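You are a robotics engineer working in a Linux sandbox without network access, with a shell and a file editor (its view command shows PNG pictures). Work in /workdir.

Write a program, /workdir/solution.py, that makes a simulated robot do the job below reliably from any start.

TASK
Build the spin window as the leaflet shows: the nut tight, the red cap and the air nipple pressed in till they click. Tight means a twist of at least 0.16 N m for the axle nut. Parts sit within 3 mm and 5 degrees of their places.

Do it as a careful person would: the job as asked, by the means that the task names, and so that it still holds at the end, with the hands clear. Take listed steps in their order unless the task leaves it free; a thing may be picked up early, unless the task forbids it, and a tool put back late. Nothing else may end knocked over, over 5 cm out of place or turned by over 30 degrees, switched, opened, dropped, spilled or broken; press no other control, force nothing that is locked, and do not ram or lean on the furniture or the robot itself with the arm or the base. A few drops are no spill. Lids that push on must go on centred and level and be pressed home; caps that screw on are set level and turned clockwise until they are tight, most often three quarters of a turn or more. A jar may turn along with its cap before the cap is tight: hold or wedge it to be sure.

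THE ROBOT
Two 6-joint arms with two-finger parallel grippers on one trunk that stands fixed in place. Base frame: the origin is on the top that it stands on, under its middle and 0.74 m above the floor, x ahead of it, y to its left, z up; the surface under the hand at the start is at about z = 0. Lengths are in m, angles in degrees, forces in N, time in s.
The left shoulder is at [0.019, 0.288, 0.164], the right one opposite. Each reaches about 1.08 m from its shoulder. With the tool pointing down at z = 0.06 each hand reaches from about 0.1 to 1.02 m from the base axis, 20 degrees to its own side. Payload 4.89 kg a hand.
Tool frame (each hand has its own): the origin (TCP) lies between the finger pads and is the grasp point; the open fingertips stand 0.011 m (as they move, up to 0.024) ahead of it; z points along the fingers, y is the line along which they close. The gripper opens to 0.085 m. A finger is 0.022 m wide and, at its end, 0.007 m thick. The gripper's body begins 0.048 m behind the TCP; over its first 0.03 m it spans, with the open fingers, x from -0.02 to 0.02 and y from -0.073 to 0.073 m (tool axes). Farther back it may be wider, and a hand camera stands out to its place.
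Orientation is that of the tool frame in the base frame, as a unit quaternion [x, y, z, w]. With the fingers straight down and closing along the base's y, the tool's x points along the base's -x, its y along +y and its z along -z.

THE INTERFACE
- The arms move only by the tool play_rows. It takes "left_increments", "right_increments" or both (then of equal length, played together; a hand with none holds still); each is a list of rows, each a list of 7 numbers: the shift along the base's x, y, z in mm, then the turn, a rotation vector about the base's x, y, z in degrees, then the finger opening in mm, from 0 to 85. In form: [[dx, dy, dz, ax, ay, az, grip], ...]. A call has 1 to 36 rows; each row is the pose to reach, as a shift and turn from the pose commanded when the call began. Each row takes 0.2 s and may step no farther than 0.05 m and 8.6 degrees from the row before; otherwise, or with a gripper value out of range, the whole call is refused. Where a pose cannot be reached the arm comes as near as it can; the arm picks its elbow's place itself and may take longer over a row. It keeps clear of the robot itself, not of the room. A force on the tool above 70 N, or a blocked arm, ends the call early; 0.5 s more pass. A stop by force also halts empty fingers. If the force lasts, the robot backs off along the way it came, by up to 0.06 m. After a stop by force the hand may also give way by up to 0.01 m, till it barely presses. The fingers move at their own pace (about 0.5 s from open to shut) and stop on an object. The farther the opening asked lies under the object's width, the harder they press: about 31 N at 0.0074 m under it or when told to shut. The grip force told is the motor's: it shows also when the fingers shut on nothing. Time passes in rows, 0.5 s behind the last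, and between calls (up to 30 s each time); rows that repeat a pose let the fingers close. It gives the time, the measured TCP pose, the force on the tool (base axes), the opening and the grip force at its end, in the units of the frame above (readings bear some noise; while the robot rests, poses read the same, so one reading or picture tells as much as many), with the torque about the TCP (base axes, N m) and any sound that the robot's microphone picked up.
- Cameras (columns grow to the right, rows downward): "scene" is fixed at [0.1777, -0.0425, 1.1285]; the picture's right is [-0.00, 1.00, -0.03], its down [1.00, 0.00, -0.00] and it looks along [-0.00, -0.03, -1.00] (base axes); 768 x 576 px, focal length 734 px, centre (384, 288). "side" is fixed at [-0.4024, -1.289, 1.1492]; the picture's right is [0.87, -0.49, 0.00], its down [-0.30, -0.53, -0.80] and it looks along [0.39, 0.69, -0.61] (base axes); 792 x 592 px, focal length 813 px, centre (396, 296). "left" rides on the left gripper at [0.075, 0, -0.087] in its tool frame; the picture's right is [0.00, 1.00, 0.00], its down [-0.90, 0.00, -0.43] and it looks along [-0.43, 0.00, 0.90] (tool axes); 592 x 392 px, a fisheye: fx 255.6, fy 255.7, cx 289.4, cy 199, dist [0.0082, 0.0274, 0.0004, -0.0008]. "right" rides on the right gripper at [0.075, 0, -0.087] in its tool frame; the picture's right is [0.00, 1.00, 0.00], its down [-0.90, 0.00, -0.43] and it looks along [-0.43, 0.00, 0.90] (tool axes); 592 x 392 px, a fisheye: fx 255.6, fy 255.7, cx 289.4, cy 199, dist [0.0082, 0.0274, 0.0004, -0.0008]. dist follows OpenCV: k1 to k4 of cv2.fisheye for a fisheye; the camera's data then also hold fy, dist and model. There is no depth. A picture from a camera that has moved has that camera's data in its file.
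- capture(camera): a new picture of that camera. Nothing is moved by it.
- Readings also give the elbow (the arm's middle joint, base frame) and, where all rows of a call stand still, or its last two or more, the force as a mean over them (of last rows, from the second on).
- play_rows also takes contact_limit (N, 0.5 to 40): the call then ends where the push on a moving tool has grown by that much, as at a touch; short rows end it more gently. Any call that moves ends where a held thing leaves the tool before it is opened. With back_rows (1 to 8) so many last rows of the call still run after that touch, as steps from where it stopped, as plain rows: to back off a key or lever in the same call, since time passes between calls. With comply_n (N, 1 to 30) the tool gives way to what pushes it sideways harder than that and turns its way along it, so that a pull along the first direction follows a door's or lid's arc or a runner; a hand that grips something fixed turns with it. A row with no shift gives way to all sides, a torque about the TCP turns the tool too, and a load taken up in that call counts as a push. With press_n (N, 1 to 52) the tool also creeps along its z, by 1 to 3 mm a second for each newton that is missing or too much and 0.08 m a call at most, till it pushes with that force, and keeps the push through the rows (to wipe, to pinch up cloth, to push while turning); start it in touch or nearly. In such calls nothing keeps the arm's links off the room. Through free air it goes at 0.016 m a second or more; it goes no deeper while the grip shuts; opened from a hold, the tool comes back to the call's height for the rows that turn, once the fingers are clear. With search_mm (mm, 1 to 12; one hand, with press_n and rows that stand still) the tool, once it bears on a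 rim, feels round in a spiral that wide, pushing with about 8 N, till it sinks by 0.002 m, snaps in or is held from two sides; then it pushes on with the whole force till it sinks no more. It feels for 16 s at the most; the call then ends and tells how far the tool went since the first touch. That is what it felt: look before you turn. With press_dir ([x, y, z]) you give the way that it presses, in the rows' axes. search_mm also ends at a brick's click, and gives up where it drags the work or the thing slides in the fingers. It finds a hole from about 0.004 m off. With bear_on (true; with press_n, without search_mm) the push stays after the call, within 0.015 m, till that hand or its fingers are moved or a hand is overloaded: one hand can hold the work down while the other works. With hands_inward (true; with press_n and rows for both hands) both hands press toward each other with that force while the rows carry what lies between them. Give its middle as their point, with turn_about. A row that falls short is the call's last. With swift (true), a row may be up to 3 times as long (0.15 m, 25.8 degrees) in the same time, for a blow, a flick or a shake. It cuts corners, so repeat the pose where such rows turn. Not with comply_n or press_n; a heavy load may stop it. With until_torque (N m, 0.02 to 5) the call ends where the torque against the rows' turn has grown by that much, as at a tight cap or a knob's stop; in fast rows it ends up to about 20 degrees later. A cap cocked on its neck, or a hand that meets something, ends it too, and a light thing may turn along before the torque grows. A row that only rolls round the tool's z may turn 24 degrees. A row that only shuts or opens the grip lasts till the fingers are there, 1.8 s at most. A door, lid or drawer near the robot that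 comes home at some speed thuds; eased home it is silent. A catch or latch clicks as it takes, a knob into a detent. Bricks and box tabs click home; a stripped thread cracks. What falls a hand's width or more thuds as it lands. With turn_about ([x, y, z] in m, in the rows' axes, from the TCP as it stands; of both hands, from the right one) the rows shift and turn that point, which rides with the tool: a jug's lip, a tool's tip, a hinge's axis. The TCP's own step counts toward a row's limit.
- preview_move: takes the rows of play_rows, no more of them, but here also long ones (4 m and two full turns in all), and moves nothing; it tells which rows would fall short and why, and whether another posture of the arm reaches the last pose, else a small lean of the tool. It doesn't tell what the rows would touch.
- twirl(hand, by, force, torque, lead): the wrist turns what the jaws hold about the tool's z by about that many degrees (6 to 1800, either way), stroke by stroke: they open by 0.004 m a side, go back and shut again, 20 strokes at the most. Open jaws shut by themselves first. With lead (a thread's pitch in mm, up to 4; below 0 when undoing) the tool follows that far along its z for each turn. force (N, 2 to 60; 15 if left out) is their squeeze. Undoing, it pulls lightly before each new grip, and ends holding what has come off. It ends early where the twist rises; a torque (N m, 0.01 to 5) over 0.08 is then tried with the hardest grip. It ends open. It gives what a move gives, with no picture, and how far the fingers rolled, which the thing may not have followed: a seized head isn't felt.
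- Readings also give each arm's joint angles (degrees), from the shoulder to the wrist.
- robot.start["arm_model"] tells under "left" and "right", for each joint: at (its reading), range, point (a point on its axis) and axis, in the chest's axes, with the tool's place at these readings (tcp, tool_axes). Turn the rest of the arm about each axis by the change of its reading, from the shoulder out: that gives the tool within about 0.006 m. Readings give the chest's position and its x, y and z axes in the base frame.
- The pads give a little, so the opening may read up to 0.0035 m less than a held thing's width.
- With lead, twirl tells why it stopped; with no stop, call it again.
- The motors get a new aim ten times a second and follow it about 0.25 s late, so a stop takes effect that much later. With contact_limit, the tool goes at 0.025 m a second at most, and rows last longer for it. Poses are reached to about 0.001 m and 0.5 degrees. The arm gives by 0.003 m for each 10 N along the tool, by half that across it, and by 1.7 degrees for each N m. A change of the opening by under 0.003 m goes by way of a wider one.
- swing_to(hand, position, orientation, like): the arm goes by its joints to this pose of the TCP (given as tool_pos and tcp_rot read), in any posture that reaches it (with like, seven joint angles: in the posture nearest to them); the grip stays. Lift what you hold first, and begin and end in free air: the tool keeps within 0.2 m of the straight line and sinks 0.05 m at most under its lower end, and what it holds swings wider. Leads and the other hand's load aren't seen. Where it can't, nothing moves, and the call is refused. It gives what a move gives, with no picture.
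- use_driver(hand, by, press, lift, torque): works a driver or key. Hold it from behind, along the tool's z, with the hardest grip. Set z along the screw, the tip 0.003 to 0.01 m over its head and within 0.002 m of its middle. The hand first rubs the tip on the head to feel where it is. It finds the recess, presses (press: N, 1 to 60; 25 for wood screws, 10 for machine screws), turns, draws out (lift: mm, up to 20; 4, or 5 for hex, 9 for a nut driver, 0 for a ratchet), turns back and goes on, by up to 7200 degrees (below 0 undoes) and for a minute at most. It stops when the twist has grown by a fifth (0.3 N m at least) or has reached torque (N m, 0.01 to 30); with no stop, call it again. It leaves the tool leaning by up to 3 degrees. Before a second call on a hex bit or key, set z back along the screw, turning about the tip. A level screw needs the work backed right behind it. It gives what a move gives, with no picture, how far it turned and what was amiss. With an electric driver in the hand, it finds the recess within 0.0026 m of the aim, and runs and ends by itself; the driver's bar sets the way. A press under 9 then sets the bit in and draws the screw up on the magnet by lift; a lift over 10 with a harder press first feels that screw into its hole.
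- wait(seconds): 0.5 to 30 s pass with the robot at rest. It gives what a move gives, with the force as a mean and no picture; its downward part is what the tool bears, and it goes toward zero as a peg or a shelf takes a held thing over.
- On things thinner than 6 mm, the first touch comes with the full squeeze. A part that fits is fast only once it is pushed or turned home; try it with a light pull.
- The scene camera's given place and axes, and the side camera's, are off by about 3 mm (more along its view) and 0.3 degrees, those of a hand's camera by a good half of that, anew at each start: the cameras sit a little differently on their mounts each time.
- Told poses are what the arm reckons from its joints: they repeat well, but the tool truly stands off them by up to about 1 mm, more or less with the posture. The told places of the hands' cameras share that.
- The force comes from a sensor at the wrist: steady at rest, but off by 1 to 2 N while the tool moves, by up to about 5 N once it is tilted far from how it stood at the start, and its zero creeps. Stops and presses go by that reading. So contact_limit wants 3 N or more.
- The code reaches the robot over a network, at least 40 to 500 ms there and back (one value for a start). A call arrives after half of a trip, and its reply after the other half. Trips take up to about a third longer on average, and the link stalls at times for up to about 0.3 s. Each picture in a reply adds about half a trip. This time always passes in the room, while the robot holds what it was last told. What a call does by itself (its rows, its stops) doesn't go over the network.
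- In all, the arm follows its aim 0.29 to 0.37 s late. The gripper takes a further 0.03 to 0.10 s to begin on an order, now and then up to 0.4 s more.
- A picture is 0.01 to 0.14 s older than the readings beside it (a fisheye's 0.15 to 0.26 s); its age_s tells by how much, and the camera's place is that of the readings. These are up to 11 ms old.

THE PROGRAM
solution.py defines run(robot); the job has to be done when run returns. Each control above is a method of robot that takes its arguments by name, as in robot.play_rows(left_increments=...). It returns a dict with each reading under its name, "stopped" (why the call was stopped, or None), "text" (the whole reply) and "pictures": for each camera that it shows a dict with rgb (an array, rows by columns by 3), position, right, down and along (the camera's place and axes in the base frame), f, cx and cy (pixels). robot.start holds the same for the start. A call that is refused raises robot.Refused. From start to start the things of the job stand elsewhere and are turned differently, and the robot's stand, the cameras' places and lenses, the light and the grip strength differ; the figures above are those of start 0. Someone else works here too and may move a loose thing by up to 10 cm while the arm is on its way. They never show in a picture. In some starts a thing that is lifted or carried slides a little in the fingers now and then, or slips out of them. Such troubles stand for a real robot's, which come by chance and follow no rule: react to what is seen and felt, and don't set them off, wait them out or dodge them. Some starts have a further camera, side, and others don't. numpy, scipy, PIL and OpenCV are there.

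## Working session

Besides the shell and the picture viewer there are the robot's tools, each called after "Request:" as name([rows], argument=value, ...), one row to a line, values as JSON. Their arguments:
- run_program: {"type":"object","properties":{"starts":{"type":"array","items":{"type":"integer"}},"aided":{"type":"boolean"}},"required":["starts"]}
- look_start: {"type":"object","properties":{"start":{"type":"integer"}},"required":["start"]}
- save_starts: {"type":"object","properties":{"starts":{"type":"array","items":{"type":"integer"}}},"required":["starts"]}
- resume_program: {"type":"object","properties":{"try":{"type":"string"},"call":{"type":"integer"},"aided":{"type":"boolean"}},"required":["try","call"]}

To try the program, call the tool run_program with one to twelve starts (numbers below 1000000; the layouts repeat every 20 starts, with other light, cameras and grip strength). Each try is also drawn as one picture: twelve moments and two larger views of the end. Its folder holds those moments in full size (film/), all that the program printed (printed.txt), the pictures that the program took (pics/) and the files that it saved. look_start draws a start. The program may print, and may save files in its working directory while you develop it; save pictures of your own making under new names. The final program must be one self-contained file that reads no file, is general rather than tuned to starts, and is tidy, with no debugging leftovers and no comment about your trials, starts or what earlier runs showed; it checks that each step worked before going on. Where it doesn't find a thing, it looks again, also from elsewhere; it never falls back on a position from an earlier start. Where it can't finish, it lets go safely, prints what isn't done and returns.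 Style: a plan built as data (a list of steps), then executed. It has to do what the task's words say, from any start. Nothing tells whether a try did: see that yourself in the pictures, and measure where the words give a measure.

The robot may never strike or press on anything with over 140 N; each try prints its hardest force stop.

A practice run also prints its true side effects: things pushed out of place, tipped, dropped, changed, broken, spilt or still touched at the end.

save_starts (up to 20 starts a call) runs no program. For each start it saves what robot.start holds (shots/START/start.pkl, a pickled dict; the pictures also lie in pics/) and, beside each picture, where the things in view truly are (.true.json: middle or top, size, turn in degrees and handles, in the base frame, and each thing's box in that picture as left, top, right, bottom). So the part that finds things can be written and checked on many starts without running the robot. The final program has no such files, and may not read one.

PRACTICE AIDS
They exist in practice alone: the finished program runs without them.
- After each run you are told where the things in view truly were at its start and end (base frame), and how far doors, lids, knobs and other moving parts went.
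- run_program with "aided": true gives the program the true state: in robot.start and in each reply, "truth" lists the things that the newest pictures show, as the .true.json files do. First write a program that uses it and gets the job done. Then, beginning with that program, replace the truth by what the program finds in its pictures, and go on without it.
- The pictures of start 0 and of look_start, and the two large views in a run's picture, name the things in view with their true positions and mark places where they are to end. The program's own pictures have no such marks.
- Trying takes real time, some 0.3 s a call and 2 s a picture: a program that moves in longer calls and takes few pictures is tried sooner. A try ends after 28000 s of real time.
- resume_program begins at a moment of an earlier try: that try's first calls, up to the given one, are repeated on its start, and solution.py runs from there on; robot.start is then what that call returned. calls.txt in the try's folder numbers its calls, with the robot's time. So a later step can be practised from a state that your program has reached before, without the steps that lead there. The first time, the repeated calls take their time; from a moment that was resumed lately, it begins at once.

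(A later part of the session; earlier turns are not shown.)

View /workdir/runs/019_start152/film.png

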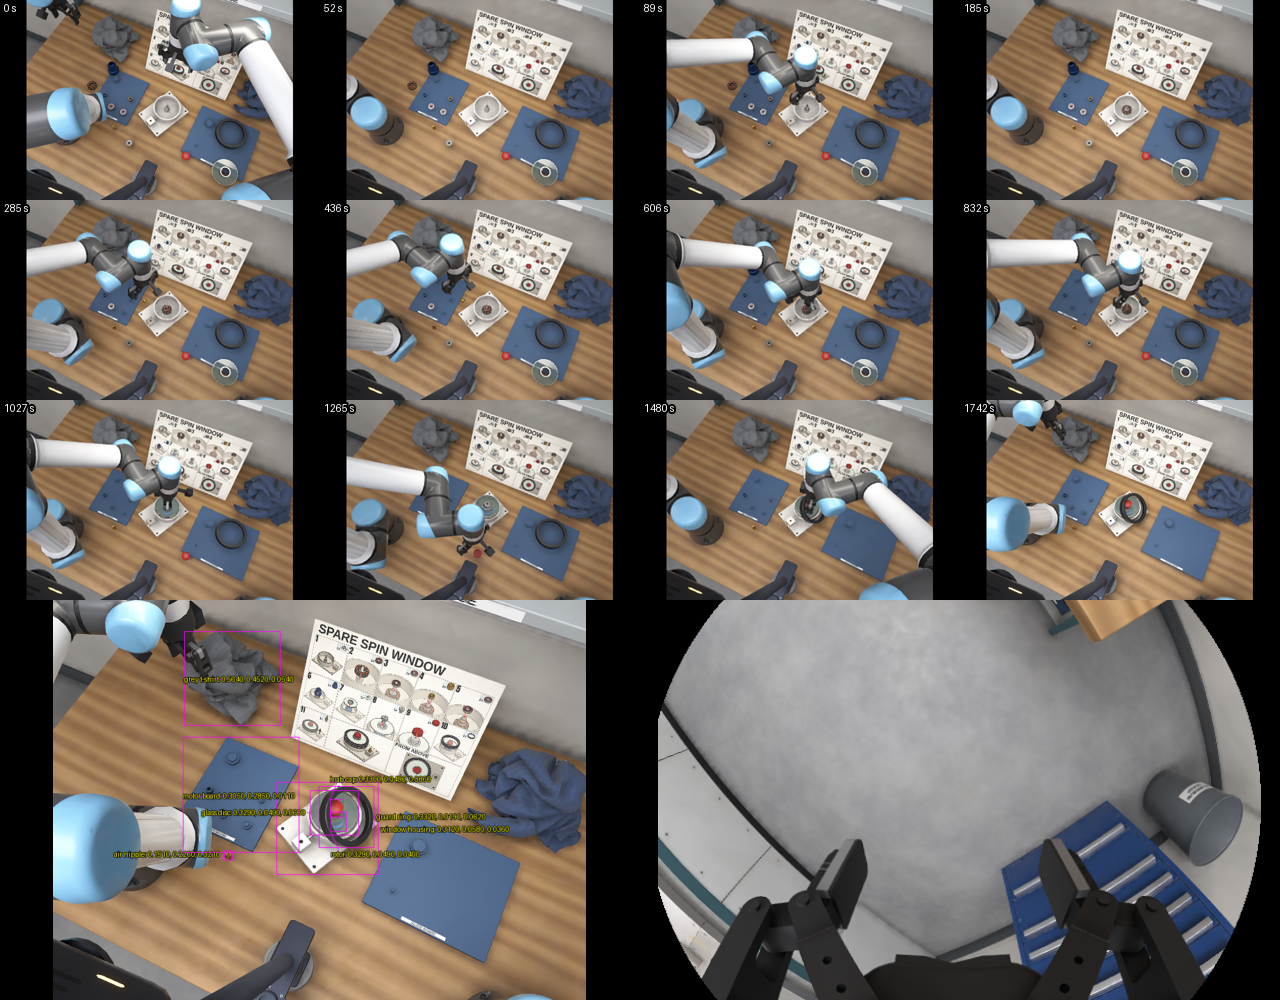

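```bash
cd /workdir; cat src/a_head.py src/b_shapes.py
```

```text
"""Builds the spin window: finds each part with the hand cameras and fits it as the leaflet shows.

Lengths are in metres and angles in degrees, unless a name or a comment says millimetres.
"""
import re
from collections import namedtuple
from dataclasses import dataclass
from functools import cached_property, partial
from itertools import islice, product
from typing import Callable

import cv2
import numpy as np
from scipy import ndimage
from scipy.spatial.transform import Rotation

MM = 0.001
UP = np.array([0.0, 0.0, 1.0])


class Failure(Exception):
    """The job cannot be finished."""


class Setback(Failure):
    """An action did not have its effect; the step can be tried again."""


class Relapse(Failure):
    """A part that was fitted has come off again; the plan has to go back a step."""


def persist(action, attempts, trouble=Setback):
    """Does the action, and begins it anew after this kind of trouble, so many times at the most."""
    for _ in range(attempts - 1):
        try:
            return action()
        except trouble as reason:
            print(f"Trying again, as {reason}.")
    return action()


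# ---------------------------------------------------------------- geometry

def turn(vector):
    return Rotation.from_rotvec(vector, degrees=True).as_matrix()


def heading(angle):
    angle = np.radians(angle)
    return np.stack([np.cos(angle), np.sin(angle), np.zeros_like(angle)], -1)


def bearing(vector):
    return np.degrees(np.arctan2(vector[1], vector[0]))


def wrap(angle):
    return (angle + 180) % 360 - 180


def length(vector):
    return np.sqrt(np.einsum("...k,...k", vector, vector))


def unit(vector):
    return vector / (length(vector)[..., None] + 1e-12)


def swing(source, target):
    """The shortest rotation vector that takes one direction to another."""
    normal = np.cross(source, target)
    return unit(normal) * np.degrees(np.arctan2(length(normal), np.dot(source, target)))


def tilted(axis):
    """The base's axes, swung so that z runs along this axis."""
    return turn(swing(UP, unit(axis + [1e-6, 0, 0])))


def at_height(point, z):
    return np.array([point[0], point[1], z])


def level_distance(points, other):
    return length((points - other)[..., :2])


def box_points(*ranges):
    """Three points along each range, in all their combinations."""
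    return np.stack(np.meshgrid(*(np.unique(np.linspace(*ends, 3)) for ends in ranges)), -1).reshape(-1, 3)


# ---------------------------------------------------------------- the robot's build

HANDS = ("left", "right")
OTHER = {"left": "right", "right": "left"}
INWARD = {"left": -1, "right": 1}
DOWN = np.diag([-1.0, 1.0, -1.0])
CAMERA_PLACE = np.array([0.075, 0.0, -0.087])
CAMERA_AXES = unit(np.array([[0.0, 1.0, 0.0], [-0.903, 0.0, -0.43], [-0.43, 0.0, 0.903]])).T
WRIST_BEHIND_TOOL = 0.242
WRIST_BESIDE_ARM = 0.127
WRIST_LINK = 0.1
OPEN = 0.085


def fingertip(gap):
    """How far the fingertips stand ahead of the TCP at this opening."""
    return np.sqrt(0.05715 ** 2 - (gap / 2 - 0.00575) ** 2) - 0.0326


@dataclass
class Pose:
    """A place and three axes (the columns), of a tool or of a part."""
    place: np.ndarray
    axes: np.ndarray

    @staticmethod
    def down(place, yaw):
        return Pose(np.array(place, float), turn(UP * yaw) @ DOWN)

    @staticmethod
    def of(numbers):
        """From place, lean (two numbers) and yaw."""
        return Pose(numbers[:3], turn([*numbers[3:5], 0]) @ turn(UP * numbers[5]) @ DOWN)

    @property
    def lean(self):
        return swing(-UP, self.axes[:, 2])

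    @property
    def yaw(self):
        return bearing(-turn(-self.lean) @ self.axes[:, 0])

    def shifted(self, shift):
        return Pose(self.place + shift, self.axes)

    def raised(self, height):
        """Lifted to this height, unless it is higher."""
        return self.shifted(UP * max(0.0, height - self.place[2]))

    def backed(self, distance):
        return self.shifted(-distance * self.axes[:, 2])

    def to_base(self, points):
        return self.place + np.asarray(points) @ self.axes.T

    def to_own(self, points):
        return (np.asarray(points) - self.place) @ self.axes

    def carrying(self, other):
        """The pose in the base frame of something given in this frame."""
        return Pose(self.to_base(other.place), self.axes @ other.axes)

    def seeing(self, other):
        """The pose in this frame of something given in the base frame."""
        return Pose(self.to_own(other.place), self.axes.T @ other.axes)


# ---------------------------------------------------------------- the shapes of the parts

def circle(radius, z, spacing, centre=(0.0, 0.0)):
    """Points on a level circle, with their tangents."""
    count = max(12, int(2 * np.pi * radius / spacing))
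    angles = (np.arange(count) + 0.5) * 360 / count
    return radius * heading(angles) + [*centre, z], heading(angles + 90)


def line(start, end, spacing):
    """Points on a straight line, with their tangents."""
    count = int(length(end - start) / spacing)
    shares = (np.arange(count)[:, None] + 0.5) / max(count, 1)
    return start + shares * (end - start), np.tile(unit(end - start), (count, 1))


def joined(pieces):
    return tuple(np.concatenate(column) for column in zip(*pieces))


# A thing's colour, the least share of its picture that has it, and the least match of its outline.
Looks = namedtuple("Looks", "colour share match")


class Turned:
    """A round part. Its own z runs up its axis from the middle of its foot.

    tilts: how far its axis may be off the vertical where it is propped up or has fallen over.
    section: the corners (radius, height) of its cross-section in millimetres; a third entry
    marks a corner that does not show as an edge.
    """
    CELL = 0.25 * MM

    def __init__(self, name, looks, tilts, section):
        self.name, self.looks, self.tilts = name, looks, tilts
        self.corners = np.array([corner[:2] for corner in section]) * MM
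        self.edges = self.corners[[len(corner) == 2 for corner in section]]
        self.radius, self.height = self.corners.max(0)
        self.middle = UP * self.height / 2
        self.size = np.hypot(self.radius, self.height / 2)
        self.rims = np.concatenate([circle(radius, z, 0.01)[0] for radius, z in self.corners])
        cells = np.round(self.corners / self.CELL).astype(np.int32)
        solid = cv2.fillPoly(np.zeros(cells.max(0)[::-1] + [5, 3], np.uint8), [cells + [0, 2]], 1)
        self.solid = cv2.erode(solid, np.ones((3, 3))) > 0
        self.tops = (solid.T * (np.arange(len(solid)) - 2)).max(1) * self.CELL

    def hides(self, points, eye):
        """Which of the points this part hides from the eye (all in its own frame)."""
        ways = unit(eye - points)
        nearest = np.sum((self.middle - points) * ways, -1)
        steps = np.maximum(nearest[:, None] + np.arange(-self.size, self.size, 1.5 * MM), 0.7 * MM)
        x, y, z = (points.T[..., None] + steps * ways.T[..., None]) / self.CELL
        cells = (z + 2.5).astype(int), (np.sqrt(x * x + y * y) + 0.5).astype(int)
        return self.solid.take(np.ravel_multi_index(cells, self.solid.shape, mode="clip")).any(1)

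    def outline(self, eye, spacing):
        """Points and tangents of the edges that the eye can see."""
        pieces = [circle(radius, z, spacing) for radius, z in self.edges]
        for (r0, z0), (r1, z1) in zip(self.corners, self.corners[1:]):
            if z1 > z0:
                share = (r0 + (r1 - r0) * (eye[2] - z0) / (z1 - z0)) / (length(eye[:2]) + 1e-9)
                for side in (-1, 1) if abs(share) < 0.9 else ():
                    out = heading(bearing(eye) + side * np.degrees(np.arccos(share)))
                    slant = length(np.cross(unit(eye), UP))
                    pieces.append(line(r0 * out + z0 * UP, r1 * out + z1 * UP, spacing / slant))
        points, tangents = joined(pieces)
        seen = ~self.hides(points, eye)
        return points[seen], tangents[seen]

    def surface(self, eye):
        """Points spread evenly over the part's picture."""
        toward = unit(eye - self.middle)
        across = turn(swing(UP, toward))[:, :2]
        steps = np.linspace(-self.size, self.size, 25)
        points = self.middle + np.stack(np.meshgrid(steps, steps), -1).reshape(-1, 2) @ across.T
        return points[self.hides(points + unit(points - eye) * self.size * 2, eye)]

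    def lowest(self, axis):
        """The height of the part's lowest point over the middle of its foot."""
        return np.min(self.corners @ [-length(axis[:2]), axis[2]])

    def skyline(self, points, margin):
        cells = int(margin / self.CELL) + 1
        tops = ndimage.maximum_filter1d(np.pad(self.tops, (0, cells)), 2 * cells + 1)
        return tops.take(np.round(length(points[:, :2]) / self.CELL).astype(int), mode="clip")


FLOOR = 0.012
SOFT = "soft"
STATOR = Turned("motor stator", Looks("motor", 0.4, 0.36), (13, 35, 90, 160, 180), [
    (12.6, 0), (22.7, 0), (22.2, 12.4), (14.8, 12.4, SOFT), (14.8, 14), (12.8, 14)])
BEARING = Turned("ball bearing", Looks("seal", 0.18, 0.55), (20, 40, 90), [
    (6.4, 0.4), (8.5, 0), (11.5, 0), (13.8, 0.2), (13.8, 7.8), (11.5, 8), (8.5, 8), (6.4, 7.6)])
SPACER = Turned("bearing spacer", Looks("brass", 0.25, 0.48), (40, 90), [
    (6.4, 0.2), (8.7, 0), (8.8, 11.9), (6.4, 11.7)])
ROTOR = Turned("rotor", Looks("blue", 0.2, 0.48), (11, 30, 90, 102), [
    (23.5, 0), (27.4, 0), (27.4, 17), (21, 20.3), (21, 45.9), (16, 45.9), (16, 52.5, SOFT), (14.6, 54.8),
    (10.7, 54.8), (10.7, 43, SOFT), (14.2, 43, SOFT), (14.2, 17), (23.5, 15, SOFT)])
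DISC = Turned("glass disc", Looks("glass", 0.15, 0.52), (5, 15, 25, 180), [
    (16.7, 0), (22, 0), (22, 1.2, SOFT), (53, 1.2), (53.3, 5.8), (22, 5.3), (21.8, 14.8), (16.7, 13.8)])
NUT = Turned("axle nut", Looks("steel", 0.4, 0.47), (20, 75, 90, 180), [
    (4.2, 0), (8.7, 0), (8.7, 19.5), (14.2, 19.5), (14.2, 31.5), (4, 31.5)])
CAP = Turned("hub cap", Looks("red", 0.55, 0.55), (16, 90, 180), [
    (0, 11, SOFT), (15.5, 11, SOFT), (15.5, 0), (17.9, 0), (17.9, 13), (10, 16.8, SOFT), (0, 18, SOFT)])
RING = Turned("guard ring", Looks("black", 0.45, 0.58), (5, 15, 25, 180), [
    (62.5, 0, SOFT), (66.8, 0), (67, 22.2), (61, 24, SOFT), (55.7, 22.6), (55, 8.5), (62.5, 8.5, SOFT)])
NIPPLE = Turned("air nipple", Looks("brass", 0.3, 0.28), (20, 78, 90, 102), [
    (0, 0, SOFT), (3.9, 0), (3.9, 14, SOFT), (7.4, 14), (7.3, 25.5), (4.7, 25.6, SOFT), (4.7, 31.5, SOFT),
    (3.4, 32, SOFT), (3.4, 35, SOFT), (4.7, 35.5, SOFT), (4.7, 40.5, SOFT), (4.1, 41.8), (2.1, 41.8),
    (2.1, 37, SOFT), (0, 37, SOFT)])
REVERSIBLE = (BEARING, SPACER)
CUP = Turned("cup", Looks("white", 0.4, 0.4), (), [(56, 12, SOFT), (61.9, 12, SOFT), (61.9, 48.9), (56, 48.9)])
AXLE = Turned("axle", None, (), [(0, 12), (12, 12), (12, 28), (6, 28), (6, 55), (4, 55), (4, 72), (0, 72)])
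ARM_FOOT = Turned("arm's foot", None, (), [(0, 0), (90, 0), (90, 250), (0, 250)])


class Box:
    """A box on the bench, given by the middle of its top and half its length and width."""

    def __init__(self, middle, half):
        self.middle, self.half = np.array(middle), np.array([*half, 0.0])
        self.corners = self.middle + np.array([[1, 1, 0], [-1, 1, 0], [-1, -1, 0], [1, -1, 0]]) * self.half
        self.size = length(self.half)

    def skyline(self, points, margin):
        return self.middle[2] * (abs(points - self.middle) < self.half + margin)[:, :2].all(1)

    def hides(self, points, eye):
        rise = (self.middle[2] - points[:, 2]) / (eye[2] - points[:, 2])
        return (0.01 < rise) & (rise < 1) & (self.skyline(points + rise[:, None] * (eye - points), 0.6 * MM) > 0)


class Housing:
    """The housing. Its origin lies under the axle, and its x runs toward the air port."""
    name, looks = "window housing", Looks("white", 0.3, 0.6)
    plate = Box((0.020, 0.0, 0.0105), (0.0945, 0.0695))
    port = Box((0.094, 0.0, 0.0336), (0.0159, 0.0158))
    holes = Box((0.020, 0.0, 0.0121), (0.084, 0.058)).corners
    middle, size, radius = plate.middle, plate.size, 0.07

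    def hides(self, points, eye):
        return CUP.hides(points, eye) | AXLE.hides(points, eye) | self.port.hides(points, eye)

    def outline(self, eye, spacing):
        pieces = [circle(radius, z, 2 * spacing) for radius, z in CUP.edges]
        pieces.append(circle(0.004, self.port.middle[2], spacing / 2, self.port.middle[:2]))
        pieces += [circle(0.0035, hole[2], spacing / 2, hole[:2]) for hole in self.holes]
        for box in (self.plate, self.port):
            pieces += [line(*ends, 3 * spacing) for ends in zip(box.corners, np.roll(box.corners, -1, 0))]
        points, tangents = joined(pieces)
        seen = ~self.hides(points, eye)
        return points[seen], tangents[seen]

    def surface(self, eye):
        steps = np.linspace(-0.9, 0.9, 15)
        return self.middle + np.stack(np.meshgrid(steps, steps, 0), -1).reshape(-1, 3) * self.plate.half

    def skyline(self, points, margin):
        floor = FLOOR * (self.plate.skyline(points, margin) > 0)
        return np.max([floor, *(piece.skyline(points, margin) for piece in (self.port, CUP, AXLE))], 0)


HOUSING = Housing()


@dataclass
class Thing:
    """A shape at a pose; match tells how well the pictures bore that out, and extent at how many points."""
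    shape: object
    pose: Pose
    match: float = 0.0
    extent: int = 0

    @staticmethod
    def resting(shape, middle, axis, ground):
        """The part with its middle over this point and its lowest point on the ground."""
        foot = at_height(middle - axis * shape.height / 2, ground - shape.lowest(axis))
        return Thing(shape, Pose(foot, tilted(axis)))

    @property
    def foot(self):
        return self.pose.place

    @property
    def axis(self):
        return self.pose.axes[:, 2]

    @property
    def middle(self):
        return self.pose.to_base(self.shape.middle)

    @property
    def tilt(self):
        return np.degrees(np.arccos(np.clip(self.axis[2], -1, 1)))

    @property
    def bottom(self):
        return self.foot[2] + self.shape.lowest(self.axis)

    @property
    def top(self):
        return self.foot[2] - self.shape.lowest(-self.axis)

    def is_at(self, other):
        return self.shape is other.shape and length(self.middle - other.middle) < 0.006

    def moved(self, shift, vector=(0, 0, 0)):
        """Shifted, and turned about its middle."""
        axes = turn(vector) @ self.pose.axes
        return Thing(self.shape, Pose(self.middle + shift - axes @ self.shape.middle, axes))

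    def hides(self, points, eye):
        return self.shape.hides(self.pose.to_own(points), self.pose.to_own(eye))

    def skyline(self, points, margin):
        """How high the thing stands at these points, or within the margin of them."""
        if self.tilt > 3:
            return self.top * (level_distance(points, self.middle) < self.shape.size + margin)
        tops = self.shape.skyline(self.pose.to_own(points), margin)
        return (tops + self.foot[2]) * (tops > 0)


ORIGIN = Pose(np.zeros(3), np.eye(3))
CAMERA_STAND = [Thing(Box((-0.01, 0.0, 0.103), (0.086, 0.028)), ORIGIN), Thing(Box(UP, (0.02, 0.02)), ORIGIN)]
```

```bash
cd /workdir; cat src/e_bench.py src/f_pick.py
```

```text
# ---------------------------------------------------------------- knowing the bench

SWEEPS = {"right": [(0.35, -0.60), (0.35, -0.46), (0.30, -0.32), (0.38, -0.12), (0.28, 0.05), (0.18, -0.16)],
          "left": [(0.33, 0.54), (0.33, 0.40), (0.36, 0.26), (0.38, 0.08), (0.18, 0.0), (0.18, 0.18)]}
SWEEP_HEIGHT = 0.21
TRAVEL_HEIGHT = 0.14
MIDDLE = np.array([0.28, 0.0, 0.0])
FALLEN = 45
PLAINEST_FIRST = (RING, DISC, ROTOR, CAP, BEARING, SPACER, STATOR, NUT, NIPPLE)


def skyline(things, points, margin):
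    return np.max([thing.skyline(points, margin) for thing in things], 0)


class Bench:
    """Works with one hand at a time, and keeps track of where the things are.

    fixtures: the parts fitted so far, and seat: where the next one goes, both in the housing's frame;
    loose: the parts that wait; mirages: where the next part seemed to be, but the fingers found nothing.
    """

    def __init__(self, robot):
        self.robot, self.arms = robot, Arms(robot)
        self.hand = "right"
        self.mounts = {hand: Pose(CAMERA_PLACE, CAMERA_AXES) for hand in HANDS}
        self.overview = []
        self.furniture = CAMERA_STAND + [Thing(ARM_FOOT, ORIGIN.shifted(base)) for base in self.arms.base.values()]
        self.relief = None
        self.housing = None
        self.fixtures = []
        self.loose = []
        self.seat = (0, 0, FLOOR)
        self.mirages = []

    @property
    def tool(self):
        return self.arms.pose(self.hand)

    @property
    def built(self):
        return riding(self.housing, self.fixtures)

    @property
    def work(self):
        return [self.housing, *self.built]

    @property
    def things(self):
        return [*self.furniture, *self.work, *self.loose]

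    @property
    def obstacles(self):
        return [self.relief, *self.things]

    def use(self, hand):
        self.arms.take_turn(hand)
        self.hand = hand

    def is_clear(self, pose):
        """Whether the hand and the wrist keep off the big things at the back."""
        if self.relief is None:
            return True
        hand, wrist = pose.to_base(hand_points(OPEN / 2)), self.arms.wrist_joints(self.hand, pose)
        return (np.all(hand[:, 2] > self.relief.skyline(hand, 0.01) - 0.02)
                and np.all(wrist[:, 2] > self.relief.skyline(wrist, 0.07) + 0.065))

    def way_to(self, poses, height):
        """The way to the first of the poses, if the arm can also go on through the others."""
        if not all(self.arms.in_range(self.hand, pose) for pose in poses):
            return None
        way = self.arms.route(self.hand, self.tool, poses[0], height)
        whole = [*way, *poses[1:]]
        return way if all(map(self.is_clear, whole[1:])) and self.arms.can_follow(self.hand, whole) else None

    def go(self, pose, height=TRAVEL_HEIGHT):
        """Goes to the pose if there is a way; tells whether there was."""
        way = self.way_to([pose], height)
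        if way:
            self.arms.move(self.hand, *way)
        return bool(way)

    def look(self):
        self.arms.rest()
        picture = self.robot.capture(camera=self.hand)["pictures"][self.hand]
        return View(picture, self.tool.place, self.arms.gap(self.hand), self.mounts[self.hand])

    def look_round(self, place, height=TRAVEL_HEIGHT):
        """Views of a place from three sides; where the hand cannot get over it, from nearer the middle."""
        views = []
        for yaw in INWARD[self.hand] * np.array([100.0, 10.0, -70.0]):
            over = Pose.down(at_height(place + 0.02 * heading(yaw), height), yaw)
            inward = unit(at_height(MIDDLE - place, 0))
            if any(self.go(self.arms.in_free_air(self.hand, over.shifted(inward * shift))) for shift in (0, 0.05)):
                views.append(self.look())
        return views

    def sweep(self, hand, yaw=90):
        """Views of the hand's half of the bench."""
        self.use(hand)
        self.arms.grip(hand, OPEN)
        poses = [Pose.down((*place, SWEEP_HEIGHT), yaw * INWARD[hand]) for place in SWEEPS[hand]]
        return [self.look() for pose in poses if self.go(pose, SWEEP_HEIGHT)]

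    def calibrate(self, views):
        """Finds the housing, and from near by how the camera sits on this hand; tells whether that worked."""
        for _ in range(3):
            housing = find_housing(views, [])
            views = self.look_round(housing.foot) if housing else []
            self.housing = calibrated(housing, views) if len(views) > 1 else None
            if self.housing:
                return True
        return False

    def survey(self, shapes):
        """Looks the whole bench over, and notes where the parts of these shapes stand."""
        self.arms.stand_back()
        for hand in ("right", "left"):
            sweeps = (self.sweep(hand, yaw) for yaw in (90, 30, 60, 120))
            views = next(filter(self.calibrate, sweeps), None)
            if not views:
                raise Setback("the housing was not found")
            self.overview += views
        self.relief = Relief(self.overview)
        for shape in sorted(shapes, key=PLAINEST_FIRST.index):
            self.loose += islice(self.sightings(shape, self.overview, steepest=20), 1)

    def measure_housing(self, view, screens=()):
        """Notes where the housing stands now; gives how far that is from where it was thought."""
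        before, screens = self.housing, [*self.built, *screens]
        housing = fitted(slid(before, [view], 0.003, screens), [view], ON_BENCH, screens)
        if not is_shown(housing, [view], screens):
            housing = (find_housing([view], self.fixtures)
                       or find_housing(self.look_round(before.foot, SWEEP_HEIGHT), self.fixtures))
        if housing is None:
            raise Setback("the housing was not found")
        self.housing = housing
        return length(housing.pose.to_base(HOUSING.holes) - before.pose.to_base(HOUSING.holes)).max()

    def grounds(self, place):
        """The heights on which a part could rest at about this place, the likeliest first."""
        points = np.r_[[place], place + box_points((-0.012, 0.012), (-0.012, 0.012), (0, 0))]
        heights = skyline(self.work, points, 0)
        on_bench = [BOARD, PEDESTAL] if heights.min() == 0 else []
        over_seat = level_distance(self.housing.pose.to_base(self.seat), place) < 0.02
        on_its_way = self.seat[2] + np.arange(0, 0.05, 0.004) if over_seat else []
        return list(dict.fromkeys(np.round([*heights, *on_bench, *on_its_way], 3)))

    def is_taken(self, place):
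        """Whether something else is known to stand there."""
        by_parts = [level_distance(place, part.middle) < min(part.shape.radius + 0.004, 0.03) for part in self.loose]
        return any(by_parts) or self.relief.skyline(place[None], 0)[0] > 0.02

    def could_be(self, part):
        """Whether a part could rest so: neither in the air, nor inside the work, nor where another one is."""
        points = part.pose.to_base(part.shape.rims)
        floats = np.all(points[:, 2] > np.maximum(skyline(self.things, points, 0.004), PEDESTAL) + 0.005)
        off_seat = part.foot - self.housing.pose.to_base(self.seat)
        goes_in = length(off_seat[:2]) < 0.003 and off_seat[2] > -0.003 and part.tilt < 20
        buried = not goes_in and np.mean(points[:, 2] < skyline(self.work, points, 0) - 0.004) > 0.12
        fitted_one, mirage = any(map(part.is_at, self.built)), sum(map(part.is_at, self.mirages)) > 1
        return not (floats or buried or fitted_one or mirage or self.is_taken(part.middle))

    def recognise(self, shape, place, views, steepest=180, leniency=1.0):
        """The part as the views show it near the place, or None."""
        views = nearest_views(views, place, 4)
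        near = [thing for thing in self.things if level_distance(thing.middle, place) < thing.shape.size + 0.05]
        tilts = [tilt for tilt in shape.tilts if tilt <= steepest]
        parts = readings(shape, place, views, tilts, self.grounds(place), near, leniency) if views else []
        return next(filter(self.could_be, parts), None)

    def sightings(self, shape, views, steepest=180, leniency=1.0):
        """The parts of this shape that the views seem to show, the surest first: on the bench, then on the work."""
        deck = skyline(self.work, self.housing.pose.to_base([(0.04, 0, 0)]), 0)[0]
        for ground in (BOARD, max(deck, 0.04)):
            places = [place for place in hints(shape, shape.looks.colour, views, ground) if not self.is_taken(place)
                      and (ground == BOARD or self.housing.skyline(place[None], 0.01)[0])]
            parts = [self.recognise(shape, place, views, steepest, leniency) for place in places[:6]]
            yield from leading(filter(None, parts), 2)

    def search(self, shape, views=()):
        """Looks for a part: in these views, then round the work, and then all over the bench."""
        tours = [lambda: views, lambda: self.look_round(self.housing.middle, SWEEP_HEIGHT)]
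        tours += [partial(self.sweep, hand, yaw) for yaw in (90, 20) for hand in (self.hand, OTHER[self.hand])]
        for tour in tours:
            for sighting in self.sightings(shape, tour(), leniency=0.8):
                part = self.recognise(shape, sighting.middle, self.look_round(sighting.middle))
                if part:
                    return part
        raise Failure(f"the {shape.name} was not found")


# ---------------------------------------------------------------- picking parts up and putting them down

# How a part is held: its width there, the fingertips' height over its foot, and how far off its axis.
Grip = namedtuple("Grip", "width tip aside", defaults=[0.0])
# The tool round a part, the part's width there, the opening on the way in, and whether the part keeps its pose.
Grasp = namedtuple("Grasp", "pose width opening exact")
SLACK = 0.016
SQUEEZE = 0.008
BITE = 0.005
SPOTS = [np.array([x, y, 0.0]) for x in np.arange(0.14, 0.35, 0.025) for y in np.arange(-0.25, 0.26, 0.025)]


def lowest_tip(pose, gap):
    return pose.to_base(np.concatenate(gripper_boxes(gap)[:2]))[:, 2].min()


def off_ground(part, pose, gap):
    """The tool lifted, if need be, so that its fingertips clear what the part rests on."""
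    return pose.shifted(UP * max(0.0, max(part.bottom, 0.0) + MM - lowest_tip(pose, gap)))


def exact_grasp(part, grip, yaw, slant=0.0):
    """The tool across the part, turned by yaw about the part's axis and by slant about the closing line."""
    upturned = part.tilt > 135
    axes = tilted(-part.axis if upturned else part.axis) @ turn(UP * yaw) @ DOWN @ turn([0, slant + 180 * upturned, 0])
    height = grip.tip + BITE * (1 + abs(np.sin(np.radians(2 * slant))))
    pose = Pose(part.foot + height * part.axis + grip.aside * axes[:, 1], axes).backed(fingertip(grip.width) - BITE)
    return Grasp(off_ground(part, pose, grip.width), grip.width, grip.width + SLACK, True)


def pinch(part, yaw, slant, along):
    """The tool round the part however that lies, and shifted along the pads: to fetch it out of a tight place."""
    axes = turn(UP * yaw) @ DOWN @ turn([0, slant, 0])
    across = (part.pose.to_base(part.shape.rims) - part.middle) @ axes[:, 1]
    width = min(np.ptp(across), OPEN)
    pose = Pose(part.middle + axes @ [along, across.max() - width / 2, BITE - fingertip(width)], axes)
    return Grasp(off_ground(part, pose, width), width, width + 0.006, False)


def best_rest(slant):
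    """The least tilt at which a part held at this slant can be put down; the camera limits the lean."""
    return next(tilt for tilt in (0, 90, -90, 180) if -35 <= wrap(slant - tilt) <= 70)


class Picker(Bench):
    """Adds picking up and putting down.

    part: the part being worked on, as it was last seen; held: that part in the tool's frame, if held;
    grasp: how it was taken; foiled: the grasps at which the fingers did not get hold of it.
    """
    part = held = grasp = foiled = None

    @property
    def carried(self):
        return Thing(self.held.shape, self.tool.carrying(self.held.pose))

    @property
    def lean(self):
        """How far the hand has to lean to stand the held part up, or to bring it a quarter turn nearer to that."""
        x, _, z = self.held.axis if self.grasp.exact else self.grasp.pose.axes[2]
        slant = np.degrees(np.arctan2(x, -z))
        return wrap(slant - best_rest(slant))

    def can_stand_up(self, lean):
        """Whether the held part gets upright with the hand leaning no more than this."""
        return self.grasp.exact and abs(self.lean) <= lean and (turn([0, self.lean, 0]) @ self.held.axis)[2] < -0.9

    def hover(self, grasp):
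        """The tool drawn back from the grasp till the fingertips are well over the part and the work beside it."""
        top = max(self.part.top, skyline(self.work, grasp.pose.place[None], 0.03)[0])
        return grasp.pose.backed((top + 0.016 - lowest_tip(grasp.pose, 0.02)) / -grasp.pose.axes[2, 2])

    def crowding(self, points, views):
        """A measure of how many of the points lie in known things, or where the views show no bare bench."""
        hits = points[:, 2] < skyline(self.obstacles, points, MM) - 1.5 * MM
        close = points[:, 2] < skyline(self.obstacles, points, 0.005)
        bare = [view.shows(points) * view.calm(points)
                * (view.paint("wood", points) + view.paint("board", points) * (points[:, 2] > BOARD)) for view in views]
        doubt = (1 - np.max(bare, 0)) * np.interp(points[:, 2], [0.03, 0.08, 0.15], [1.0, 0.1, 0.0])
        return 150 * hits.any() + 15 * hits.sum() + 5 * close.sum() + doubt.sum()

    def grasps(self, hand, grip):
        """The ways to grasp the part that are in the hand's range, with the work that each leaves, the least first."""
        part, turns = self.part, np.arange(0.0, 360, 15)
        plumb = {part.tilt, -part.tilt} if part.tilt > FALLEN else {0.0}
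        slants = [wrap(angle + lean) for angle in plumb for lean in (0, -17, 17, -33, 33)]
        works = {}
        for angle, yaw in zip(np.radians(turns), bearing(part.axis) + turns):
            for slant in slants:
                askew = abs(np.sin(angle)) * length(part.axis[:2])
                aim = partial(exact_grasp, grip=grip, yaw=yaw, slant=slant)
                works[aim] = 3 * min(abs(slant), 33) + abs(best_rest(slant)) + 60 * askew
            for slant, along in product((0, -10, 10), (0, -4, 4, -7, 7, -9, 9)):
                askew = abs(np.sin(2 * angle)) * length(part.axis[:2])
                aim = partial(pinch, yaw=yaw, slant=slant, along=along * MM)
                works[aim] = 110 + part.tilt + abs(slant) + along ** 2 + 3 * askew * part.shape.height / MM
        for aim in sorted(works, key=works.get):
            grasp = aim(part)
            if grasp.opening <= OPEN and length(grasp.pose.lean) < 36 and self.arms.in_range(hand, grasp.pose):
                yield aim, works[aim]

    def ranked_hands(self, grip):
        def cost(hand):
            remoteness = length(self.part.middle - self.arms.base[hand]) + 0.35 * (hand != self.hand)
            return next((work for _, work in self.grasps(hand, grip)), 999) + 30 * remoteness

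        return sorted(HANDS, key=cost)

    def ranked_grasps(self, grip, views):
        """The ways for the working hand to grasp the part, the roomiest and handiest first."""
        views, costs = nearest_views(views + self.overview, self.part.middle, 6), {}
        for aim, work in self.grasps(self.hand, grip):
            if work > min(costs.values(), default=work) + 100:
                break
            pose, _, opening, _ = aim(self.part)
            costs[aim] = (work + self.crowding(pose.to_base(hand_points(opening)), views)
                          + abs(wrap(pose.yaw - 20 * INWARD[self.hand])) / 25
                          + sum(60 * (pose.axes[:, 1] @ grasp.pose.axes[:, 1]) ** 2 for grasp in self.foiled))
        return sorted(costs, key=costs.get)

    def update_part(self, views):
        """Notes how the part stands in the views; if it is no longer there, finds where it went."""
        if self.housing.skyline(self.part.middle[None], 0.01)[0]:
            self.housing = find_housing(views, self.fixtures) or self.housing
        seen = self.recognise(self.part.shape, self.part.middle, views)
        if seen and seen.shape in REVERSIBLE and seen.axis @ self.part.axis < -0.8:
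            seen = seen.moved(0, 180 * seen.pose.axes[:, 0])
        self.part = seen or self.search(self.part.shape, views)
        if not seen:
            raise Setback(f"the {self.part.shape.name} was found elsewhere")

    def holds(self):
        return self.arms.gap(self.hand) > self.arms.opening[self.hand] + 0.002

    def check_hold(self):
        if not self.holds() or self.grasp.exact and abs(self.arms.gap(self.hand) - self.grasp.width) > 0.004:
            raise Setback(f"the {self.part.shape.name} is not in the fingers")

    def pick(self, grip, views):
        """Picks the part up, after a last look from just over it; tells whether the hand could get there."""
        for aim in self.ranked_grasps(grip, views)[:60]:
            before, grasp = self.part, aim(self.part)
            lifted = self.arms.within_reach(self.hand, grasp.pose.raised(TRAVEL_HEIGHT))
            way = self.way_to([self.hover(grasp), grasp.pose, lifted], TRAVEL_HEIGHT)
            if way:
                self.arms.grip(self.hand, grasp.width + SLACK)
                self.arms.move(self.hand, *way)
                views = [*views, self.look()]
                self.update_part(views)
                if length(self.part.axis - before.axis) > 0.3:
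                    return len(views) < 7 and self.pick(grip, views)
                self.take(aim(self.part))
                return True
        return False

    def reach_round(self, grasp):
        """Feels the fingers down round the part; if they land on something, once more with less room.

        Gives the grasp, which is a mere pinch where they stop short but still reach the part.
        """
        self.arms.move(self.hand, self.hover(grasp).backed(-0.008))
        if self.arms.feel(self.hand, grasp.pose) and length(self.tool.place - grasp.pose.place) > 2.5 * MM:
            self.arms.move(self.hand, self.tool.backed(0.002))
            self.arms.grip(self.hand, grasp.width + 0.003)
            self.arms.feel(self.hand, grasp.pose)
        if length(self.tool.place - grasp.pose.place) < 2.5 * MM:
            return grasp
        self.foiled.append(grasp)
        if len(self.foiled) > 1 and lowest_tip(self.tool, grasp.width) < self.part.top - BITE:
            return grasp._replace(exact=False)
        self.arms.move(self.hand, self.hover(grasp), step=0.012)
        raise Setback(f"the fingers met something beside the {self.part.shape.name}")

    def shut_on(self, part, grasp, squeeze=SQUEEZE):
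        self.arms.grip(self.hand, (grasp.width - squeeze) * grasp.exact)
        self.held, self.grasp = Thing(part.shape, self.tool.seeing(part.pose)), grasp

    def take(self, grasp):
        grasp = self.reach_round(grasp)
        self.shut_on(self.part, grasp)
        if not self.holds():
            self.mirages.append(self.part)
            self.foiled.append(grasp)
        self.check_hold()
        way_out = self.part.axis if grasp.exact and self.part.tilt < FALLEN else UP
        self.arms.move(self.hand, self.arms.within_reach(self.hand, self.tool.shifted(0.025 * way_out)), step=0.012)
        self.check_hold()

    def measure_held(self, view):
        """Notes how the part sits in the fingers now: as before, slid down, or, if that is plain, swivelled too."""
        part, axes = self.carried, view.tool.axes
        lever = part.middle - view.tool.backed(BITE - fingertip(view.gap)).place

        def slipped(angle, play):
            guess = part.moved(turn(angle * axes[:, 1]) @ lever - lever, angle * axes[:, 1])
            return fitted(slid(guess, [view], 0.014, ways=[UP]), [view], (0.15, 0.5, 3, 0.5, play, 0.5), axes=axes)

        firm, sunk = fitted(part, [view], (2, 0.5, 0.15, 0.2, 0.2, 0.2), axes=axes), slipped(0, 0.2)
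        swivelled = best([slipped(angle, 2) for angle in range(-25, 26, 5)])
        self.dev_held(part, firm, sunk, swivelled, view)  # dev
        part = (firm, sunk, swivelled)[np.argmax([firm.match + 0.02, sunk.match, 0.8 * swivelled.match])]
        if not is_shown(part, [view], leniency=0.6):
            raise Setback(f"the {part.shape.name} is not seen in the fingers")
        self.held = Thing(part.shape, view.tool.seeing(part.pose))

    def release(self):
        """Opens the fingers a little, and draws them straight up off the part."""
        self.part, self.held = self.carried, None
        self.arms.grip(self.hand, self.arms.gap(self.hand) + 0.008)
        clear = self.tool.raised(max(self.part.top + 0.05, 0.11))
        self.arms.move(self.hand, self.arms.within_reach(self.hand, clear), step=0.02)

    def resting_poses(self):
        """Poses of the tool that set the held part on the bench, those with most room to take it again first."""
        shape, gap, lean = self.held.shape, self.arms.gap(self.hand), self.lean
        hand = hand_points(gap + SLACK)
        under_joint = box_points((-0.04, 0.04), (-0.04, 0.04), (-0.055, -0.055))
        room = np.concatenate([circle(radius, MM + BOARD * (radius > shape.size + 0.012), 0.01)[0]
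                               for radius in np.linspace(0, shape.size + 0.04, 7)])

        def pose_at(spot, yaw):
            axes = turn(UP * yaw * INWARD[self.hand]) @ DOWN @ turn([0, lean, 0])
            return Pose(Thing.resting(shape, spot, axes @ self.held.axis, 0).foot - axes @ self.held.foot, axes)

        def cost(pose):
            part = Thing(shape, pose.carrying(self.held.pose))
            again = exact_grasp(part, Grip(gap, 0.005), bearing(-part.axis), 57).pose if part.tilt > FALLEN else pose
            wrist = [joint + under_joint for joint in self.arms.wrist_joints(self.hand, pose)]
            points = np.concatenate([at_height(part.middle, 0) + room, pose.to_base(hand), again.to_base(hand), *wrist])
            effort = 50 * level_distance(pose.place, self.tool.place) + abs(wrap(pose.yaw - self.tool.yaw)) / 25
            return self.crowding(points, self.overview) + effort + 50 * (not self.arms.in_range(self.hand, again))

        spots = [spot for spot in SPOTS if self.arms.in_range(self.hand, Pose.down(spot - 0.05 * UP, 0))]
        poses = [pose_at(spot, yaw) for spot, yaw in product(spots, (135, 90, 45, 0, -80))]
        return sorted((pose for pose in poses if self.arms.in_range(self.hand, pose) and self.is_clear(pose)), key=cost)

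    def put_down(self):
        """Sets the held part down in the open, upright if the hand can lean that far, or else where it was."""
        for pose in [*self.resting_poses()[:100], self.grasp.pose]:
            way = self.way_to([pose.shifted(0.025 * UP), pose], TRAVEL_HEIGHT + 0.02)
            if way:
                self.arms.move(self.hand, *way, step=0.03)
                break
        self.arms.feel(self.hand, self.tool.shifted(-(self.carried.bottom + 0.004) * UP), step=0.003)
        self.release()
```

```bash
cd /workdir; cat src/g_build.py src/h_plan.py src/dev_drop.py
```

```text
# ---------------------------------------------------------------- fitting the parts

PITCH = 0.0015
TIGHT = 0.25
STROKE = 300


class Builder(Picker):
    """Adds the ways to fit a part, and the check that it sits."""

    def __init__(self, robot, plan):
        super().__init__(robot)
        self.plan = plan

    @property
    def steps_left(self):
        return self.plan[len(self.fixtures):]

    def seating_pose(self, step, yaw):
        """The tool's pose at which the held part is on its seat."""
        axes = turn(UP * yaw) @ DOWN
        axes = turn(swing(axes @ self.held.axis, UP)) @ axes
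        return Pose(self.housing.pose.to_base(step.seat) - axes @ self.held.foot, axes)

    def over_seat(self, step, height, yaw=None):
        """The tool's pose at which the held part hangs over its seat, its foot at this height."""
        return self.seating_pose(step, self.tool.yaw if yaw is None else yaw).shifted(UP * (height - step.seat[2]))

    def off_line(self, step, part):
        """How far the part's edges are from being centred and level over the seat."""
        aside = level_distance(part.foot, self.housing.pose.to_base(step.seat))
        return aside + length(part.axis - UP) * part.shape.radius

    def carry(self, step):
        """Carries the part to over its seat, clear of the work."""
        clear = skyline(self.work, self.housing.foot[None], 0.1)[0] + 0.014

        def cost(yaw):
            points = self.seating_pose(step, yaw).to_base(hand_points(step.grip.width + SLACK))
            hits = (points[:, 2] < skyline(self.things, points, 0.004)).sum()
            return 5 * hits + abs(wrap(yaw - 45 * INWARD[self.hand])) / 20 + abs(wrap(yaw - self.tool.yaw)) / 25

        for yaw in sorted(np.arange(-180.0, 180, 15), key=cost):
            poses = [self.over_seat(step, clear, yaw), self.seating_pose(step, yaw)]
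            way = self.way_to(poses, poses[0].place[2])
            if way:
                return self.arms.move(self.hand, *way, step=0.03)
        raise Setback(f"the hand cannot reach the seat of the {step.shape.name}")

    def correction(self, step):
        """Looks at the part and the work; gives how far the part is off its line."""
        view = self.look()
        self.check_hold()
        self.measure_held(view)
        self.measure_housing(view, [self.carried])
        return self.off_line(step, self.carried)

    def line_up(self, step):
        """Brings the part to just over the mouth of its seat."""
        for _ in range(3):
            self.carry(step)
            if self.correction(step) > 0.006:
                continue
            self.arms.move(self.hand, self.over_seat(step, self.carried.foot[2] - 0.005))
            touched = self.arms.feel(self.hand, self.over_seat(step, step.mouth + 0.007), step=0.005)
            if not touched and self.correction(step) < 0.003:
                return self.arms.feel(self.hand, self.over_seat(step, step.mouth + 0.002))
        raise Setback(f"the {step.shape.name} could not be lined up")

    def lower(self, step):
        """Lowers the part as far as it goes by itself; feels for the way in where it catches."""
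        self.line_up(step)
        self.arms.feel(self.hand, self.over_seat(step, step.stop - MM))
        for width in (2.5, 4.0):
            if not step.is_reached(self.carried) and self.holds():
                self.arms.press(self.hand, 8, search_mm=width)
            if not step.is_reached(self.carried):
                self.arms.feel(self.hand, self.tool.shifted(UP * (step.stop - MM - self.carried.foot[2])))
        self.check_hold()
        if not step.is_reached(self.carried):
            raise Setback(f"the {step.shape.name} did not go in")

    def is_placed(self, step, part):
        """Whether the part is in its place, but for being fastened."""
        return self.off_line(step, part) < 0.005 and step.is_reached(part)

    def place(self, step):
        """Gets the part into its place, with the hand that suits best, unless it is there already."""
        for hand in self.ranked_hands(step.grip):
            self.use(hand)
            self.arms.grip(hand, OPEN)
            views = self.look_round(self.part.middle)
            self.update_part(views)
            if self.is_placed(step, self.part) and (step.fasten or self.sits(step, self.part)):
                return None
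            snagged = step.snags and level_distance(self.part.middle, self.housing.foot) < 0.05
            if step.snags and self.grasp and not snagged:
                self.check_last_part()
            if self.pick(step.grip, views):
                if snagged or not self.can_stand_up(step.lean):
                    raise Setback(f"the {step.shape.name} has to be put down and taken anew")
                self.lower(step)
                return self.release()
        raise Setback(f"no hand can reach the {step.shape.name}")

    def go_over_seat(self, step, height):
        seat = at_height(self.housing.pose.to_base(step.seat), height)
        yaws = [self.tool.yaw, 45 * INWARD[self.hand], 90 * INWARD[self.hand]]
        near = level_distance(self.tool.place, seat) < 0.07 and self.tool.place[2] > height - 0.03
        if near and self.arms.can_follow(self.hand, [Pose.down(seat, yaws[0])]):
            self.arms.move(self.hand, Pose.down(seat, yaws[0]))
        elif not any(self.go(Pose.down(seat, yaw)) for yaw in yaws):
            raise Setback(f"the hand cannot reach the seat of the {step.shape.name}")

    def grip_nut(self, step, height, roll, squeeze):
        """Takes the nut anew, with the tool on the axle's line and the wrist wound back."""
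        arms, hand = self.arms, self.hand
        arms.grip(hand, step.grip.width + SLACK)
        self.held = None
        if self.measure_housing(self.look(), riding(self.housing, [step.fixture])) > 0.005:
            raise Setback("the housing has moved")
        nut = Thing.resting(step.shape, self.housing.foot, UP, height)
        grasp = exact_grasp(nut, step.grip, arms.pan(hand, Pose.down(nut.foot, 0)) + roll)
        arms.wind(hand, grasp.pose)
        self.shut_on(nut, grasp, squeeze)
        self.check_hold()

    def tighten(self):
        """Turns on in small steps; tells whether the twist has reached what counts as tight."""
        for _ in range(12):
            self.arms.play(self.hand, [self.arms.row(self.hand, vector=-angle * UP) for angle in (1.5, 3, 3)])
            if self.arms.twist(self.hand) > TIGHT:
                return True
        return False

    def screw_tight(self, step):
        """Runs the nut down stroke by stroke till it bears, and tightens it."""
        self.go_over_seat(step, TRAVEL_HEIGHT)
        height = step.stop
        for _ in range(14):
            self.grip_nut(step, height, STROKE / 2, 0.005)
            height = max(step.seat[2], height - PITCH * STROKE / 360)
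            if self.arms.screw(self.hand, STROKE, 0.12):
                self.grip_nut(step, height, 0, 0.012)
                if self.tighten():
                    return self.release()
        raise Setback("the nut did not get tight")

    def press_home(self, step):
        """Presses on the part with shut fingers, harder each time, till it clicks in or proves not to be there."""
        if self.arms.heard_snap():
            return
        top = step.seat[2] + step.shape.height + fingertip(0)
        self.go_over_seat(step, top + 0.025)
        self.arms.grip(self.hand, 0)
        self.arms.feel(self.hand, Pose(at_height(self.tool.place, top - MM), self.tool.axes), step=0.003)
        for force in (7, 10, 14, 19, 25):
            if self.arms.heard_snap() or self.tool.place[2] < top - 0.005:
                break
            self.arms.press(self.hand, force)
        self.arms.move(self.hand, self.tool.raised(top + 0.03), step=0.015)
        if not self.arms.heard_snap():
            raise Setback(f"the {step.shape.name} did not click in")

    def sits(self, step, part):
        return length(part.foot - self.housing.pose.to_base(step.seat)) < 0.0025 and part.tilt < 5

    def check_seat(self, step):
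        """Looks whether the part sits on its seat."""
        self.go_over_seat(step, max(self.tool.place[2], 0.11))
        self.arms.grip(self.hand, OPEN)
        view = self.look()
        self.measure_housing(view, riding(self.housing, [step.fixture]))
        wanted = riding(self.housing, [step.fixture])[0]
        part = fitted(wanted, [view], (0.3, 0.3, 3, 3, 3, 0.1), self.work)
        self.dev_seat(wanted, part, view, self.work)  # dev
        if not (is_shown(part, [view], self.work, 0.7) and self.sits(step, part)):
            raise Setback(f"the {step.shape.name} is not seen on its seat")

    def check_last_part(self):
        """Looks whether the part that was fitted last still sits; if not, its step is the next one again."""
        self.fixtures.pop()
        try:
            self.check_seat(self.steps_left[0])
        except Setback as setback:
            self.loose.append(self.part)
            raise Relapse(setback) from None
        self.fixtures.append(self.steps_left[0].fixture)

    def let_go(self):
        """Frees the hand without dropping anything."""
        if self.held and self.holds() and not self.is_placed(self.steps_left[0], self.carried):
            self.put_down()
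        elif self.held:
            self.release()

    def attempt(self, step):
        self.let_go()
        self.place(step)
        if step.fasten:
            step.fasten(self, step)
        self.check_seat(step)

    def do(self, step):
        """Carries out a step of the plan; after a setback it looks how things stand and goes on from there."""
        self.seat, self.grasp, self.mirages, self.foiled = step.seat, None, [], []
        self.arms.sounds, self.arms.dead_ends = [], []
        self.part = next((part for part in self.loose if part.shape is step.shape), None)
        self.part = self.part or persist(partial(self.search, step.shape), 3)
        self.loose = [part for part in self.loose if part is not self.part]
        persist(partial(self.attempt, step), 16)
        self.fixtures.append(step.fixture)

    def build(self):
        while self.steps_left:
            self.do(self.steps_left[0])

    def withdraw(self):
        """Lets go of what the hand may still hold, and lifts it clear."""
        self.let_go()
        self.arms.move(self.hand, self.arms.within_reach(self.hand, self.tool.raised(TRAVEL_HEIGHT)))
        self.arms.grip(self.hand, OPEN)
        self.go(self.arms.circling(self.hand, 0), SWEEP_HEIGHT)


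# ---------------------------------------------------------------- the plan

@dataclass
class Step:
    """One part and how it is fitted. Places and heights are those of its foot, in the housing's frame.

    seat: where it ends; mouth: where its fit begins; stop: how far down the fingers take it;
    fasten: what gets it home from there, if its weight does not; lean: how far the hand may lean at it;
    snags: whether, lifted off the work again, it can draw the part before it out.
    """
    shape: Turned
    grip: Grip
    seat: tuple
    mouth: float
    stop: float
    fasten: Callable = None
    lean: float = 25
    snags: bool = False

    @property
    def fixture(self):
        return Thing(self.shape, ORIGIN.shifted(self.seat))

    def is_reached(self, part):
        return part.foot[2] < self.stop + 0.0025


PLAN = [
    Step(STATOR, Grip(0.045, 0.005), seat=(0, 0, 0.012), mouth=0.028, stop=0.012),
    Step(BEARING, Grip(0.028, 0.001), seat=(0, 0, 0.028), mouth=0.056, stop=0.028),
    Step(SPACER, Grip(0.018, 0.002), seat=(0, 0, 0.036), mouth=0.056, stop=0.036),
    Step(BEARING, Grip(0.028, 0.001), seat=(0, 0, 0.048), mouth=0.056, stop=0.048),
    Step(ROTOR, Grip(0.042, 0.028), seat=(0, 0, 0.013), mouth=0.039, stop=0.013, snags=True),
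    Step(DISC, Grip(0.044, 0.0075), seat=(0, 0, 0.0587), mouth=0.068, stop=0.0587),
    Step(NUT, Grip(0.0295, 0.021), seat=(0, 0, 0.056), mouth=0.072, stop=0.064, fasten=Builder.screw_tight),
    Step(CAP, Grip(0.036, 0.003), seat=(0, 0, 0.077), mouth=0.088, stop=0.0775, fasten=Builder.press_home),
    Step(RING, Grip(0.0128, 0.016, aside=0.0606), seat=(0, 0, 0.042), mouth=0.056, stop=0.0515),
    Step(NIPPLE, Grip(0.0145, 0.013), seat=(0.094, 0, 0.020), mouth=0.034, stop=0.025, fasten=Builder.press_home,
         lean=70),
]


def run(robot):
    builder = Builder(robot, PLAN)
    try:
        persist(partial(builder.survey, [step.shape for step in PLAN]), 2)
        persist(builder.build, 3, Relapse)
    except Failure as failure:
        print(f"Stopping, as {failure}.")
    try:
        persist(builder.withdraw, 3)
    except Failure as failure:
        print(f"The hand may not be clear, as {failure}.")
    missing = ", ".join(step.shape.name for step in builder.steps_left)
    print(f"Not fitted: {missing}." if missing else "The spin window is built.")

# ---- dev: lets go of parts on purpose, to practise the recovery
_carry0 = Builder.carry; _dropped = set()
def _carry(self, step):
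    k = next(i for i, s in enumerate(PLAN) if s is step)
    seed = int(self.robot.start['pictures']['left']['rgb'].sum())
    if k in np.random.default_rng([seed, 5]).choice(DROPS, COUNT, replace=False) and k not in _dropped:
        _dropped.add(k); rng = np.random.default_rng([k, seed])
        clear = skyline(self.work, self.housing.foot[None], 0.1)[0] + 0.014
        goal = self.over_seat(step, clear, 45 * INWARD[self.hand])
        way = self.arms.route(self.hand, self.tool, goal, goal.place[2])[:rng.choice([2, 4, 5, 6, 7, 7, 8, 8, 9])]
        self.arms.move(self.hand, *way, step=0.03)
        o = self.arms.opening[self.hand]; self.arms.grip(self.hand, o + 0.014); self.arms.grip(self.hand, o)
        log('PRINT DROPPED', desc(self.carried)); self.check_hold()
    return _carry0(self, step)
Builder.carry = _carry
def print(*a):
    log('PRINT', *a)
    if not a[0].startswith('Trying'): builtins.print(*a)
```

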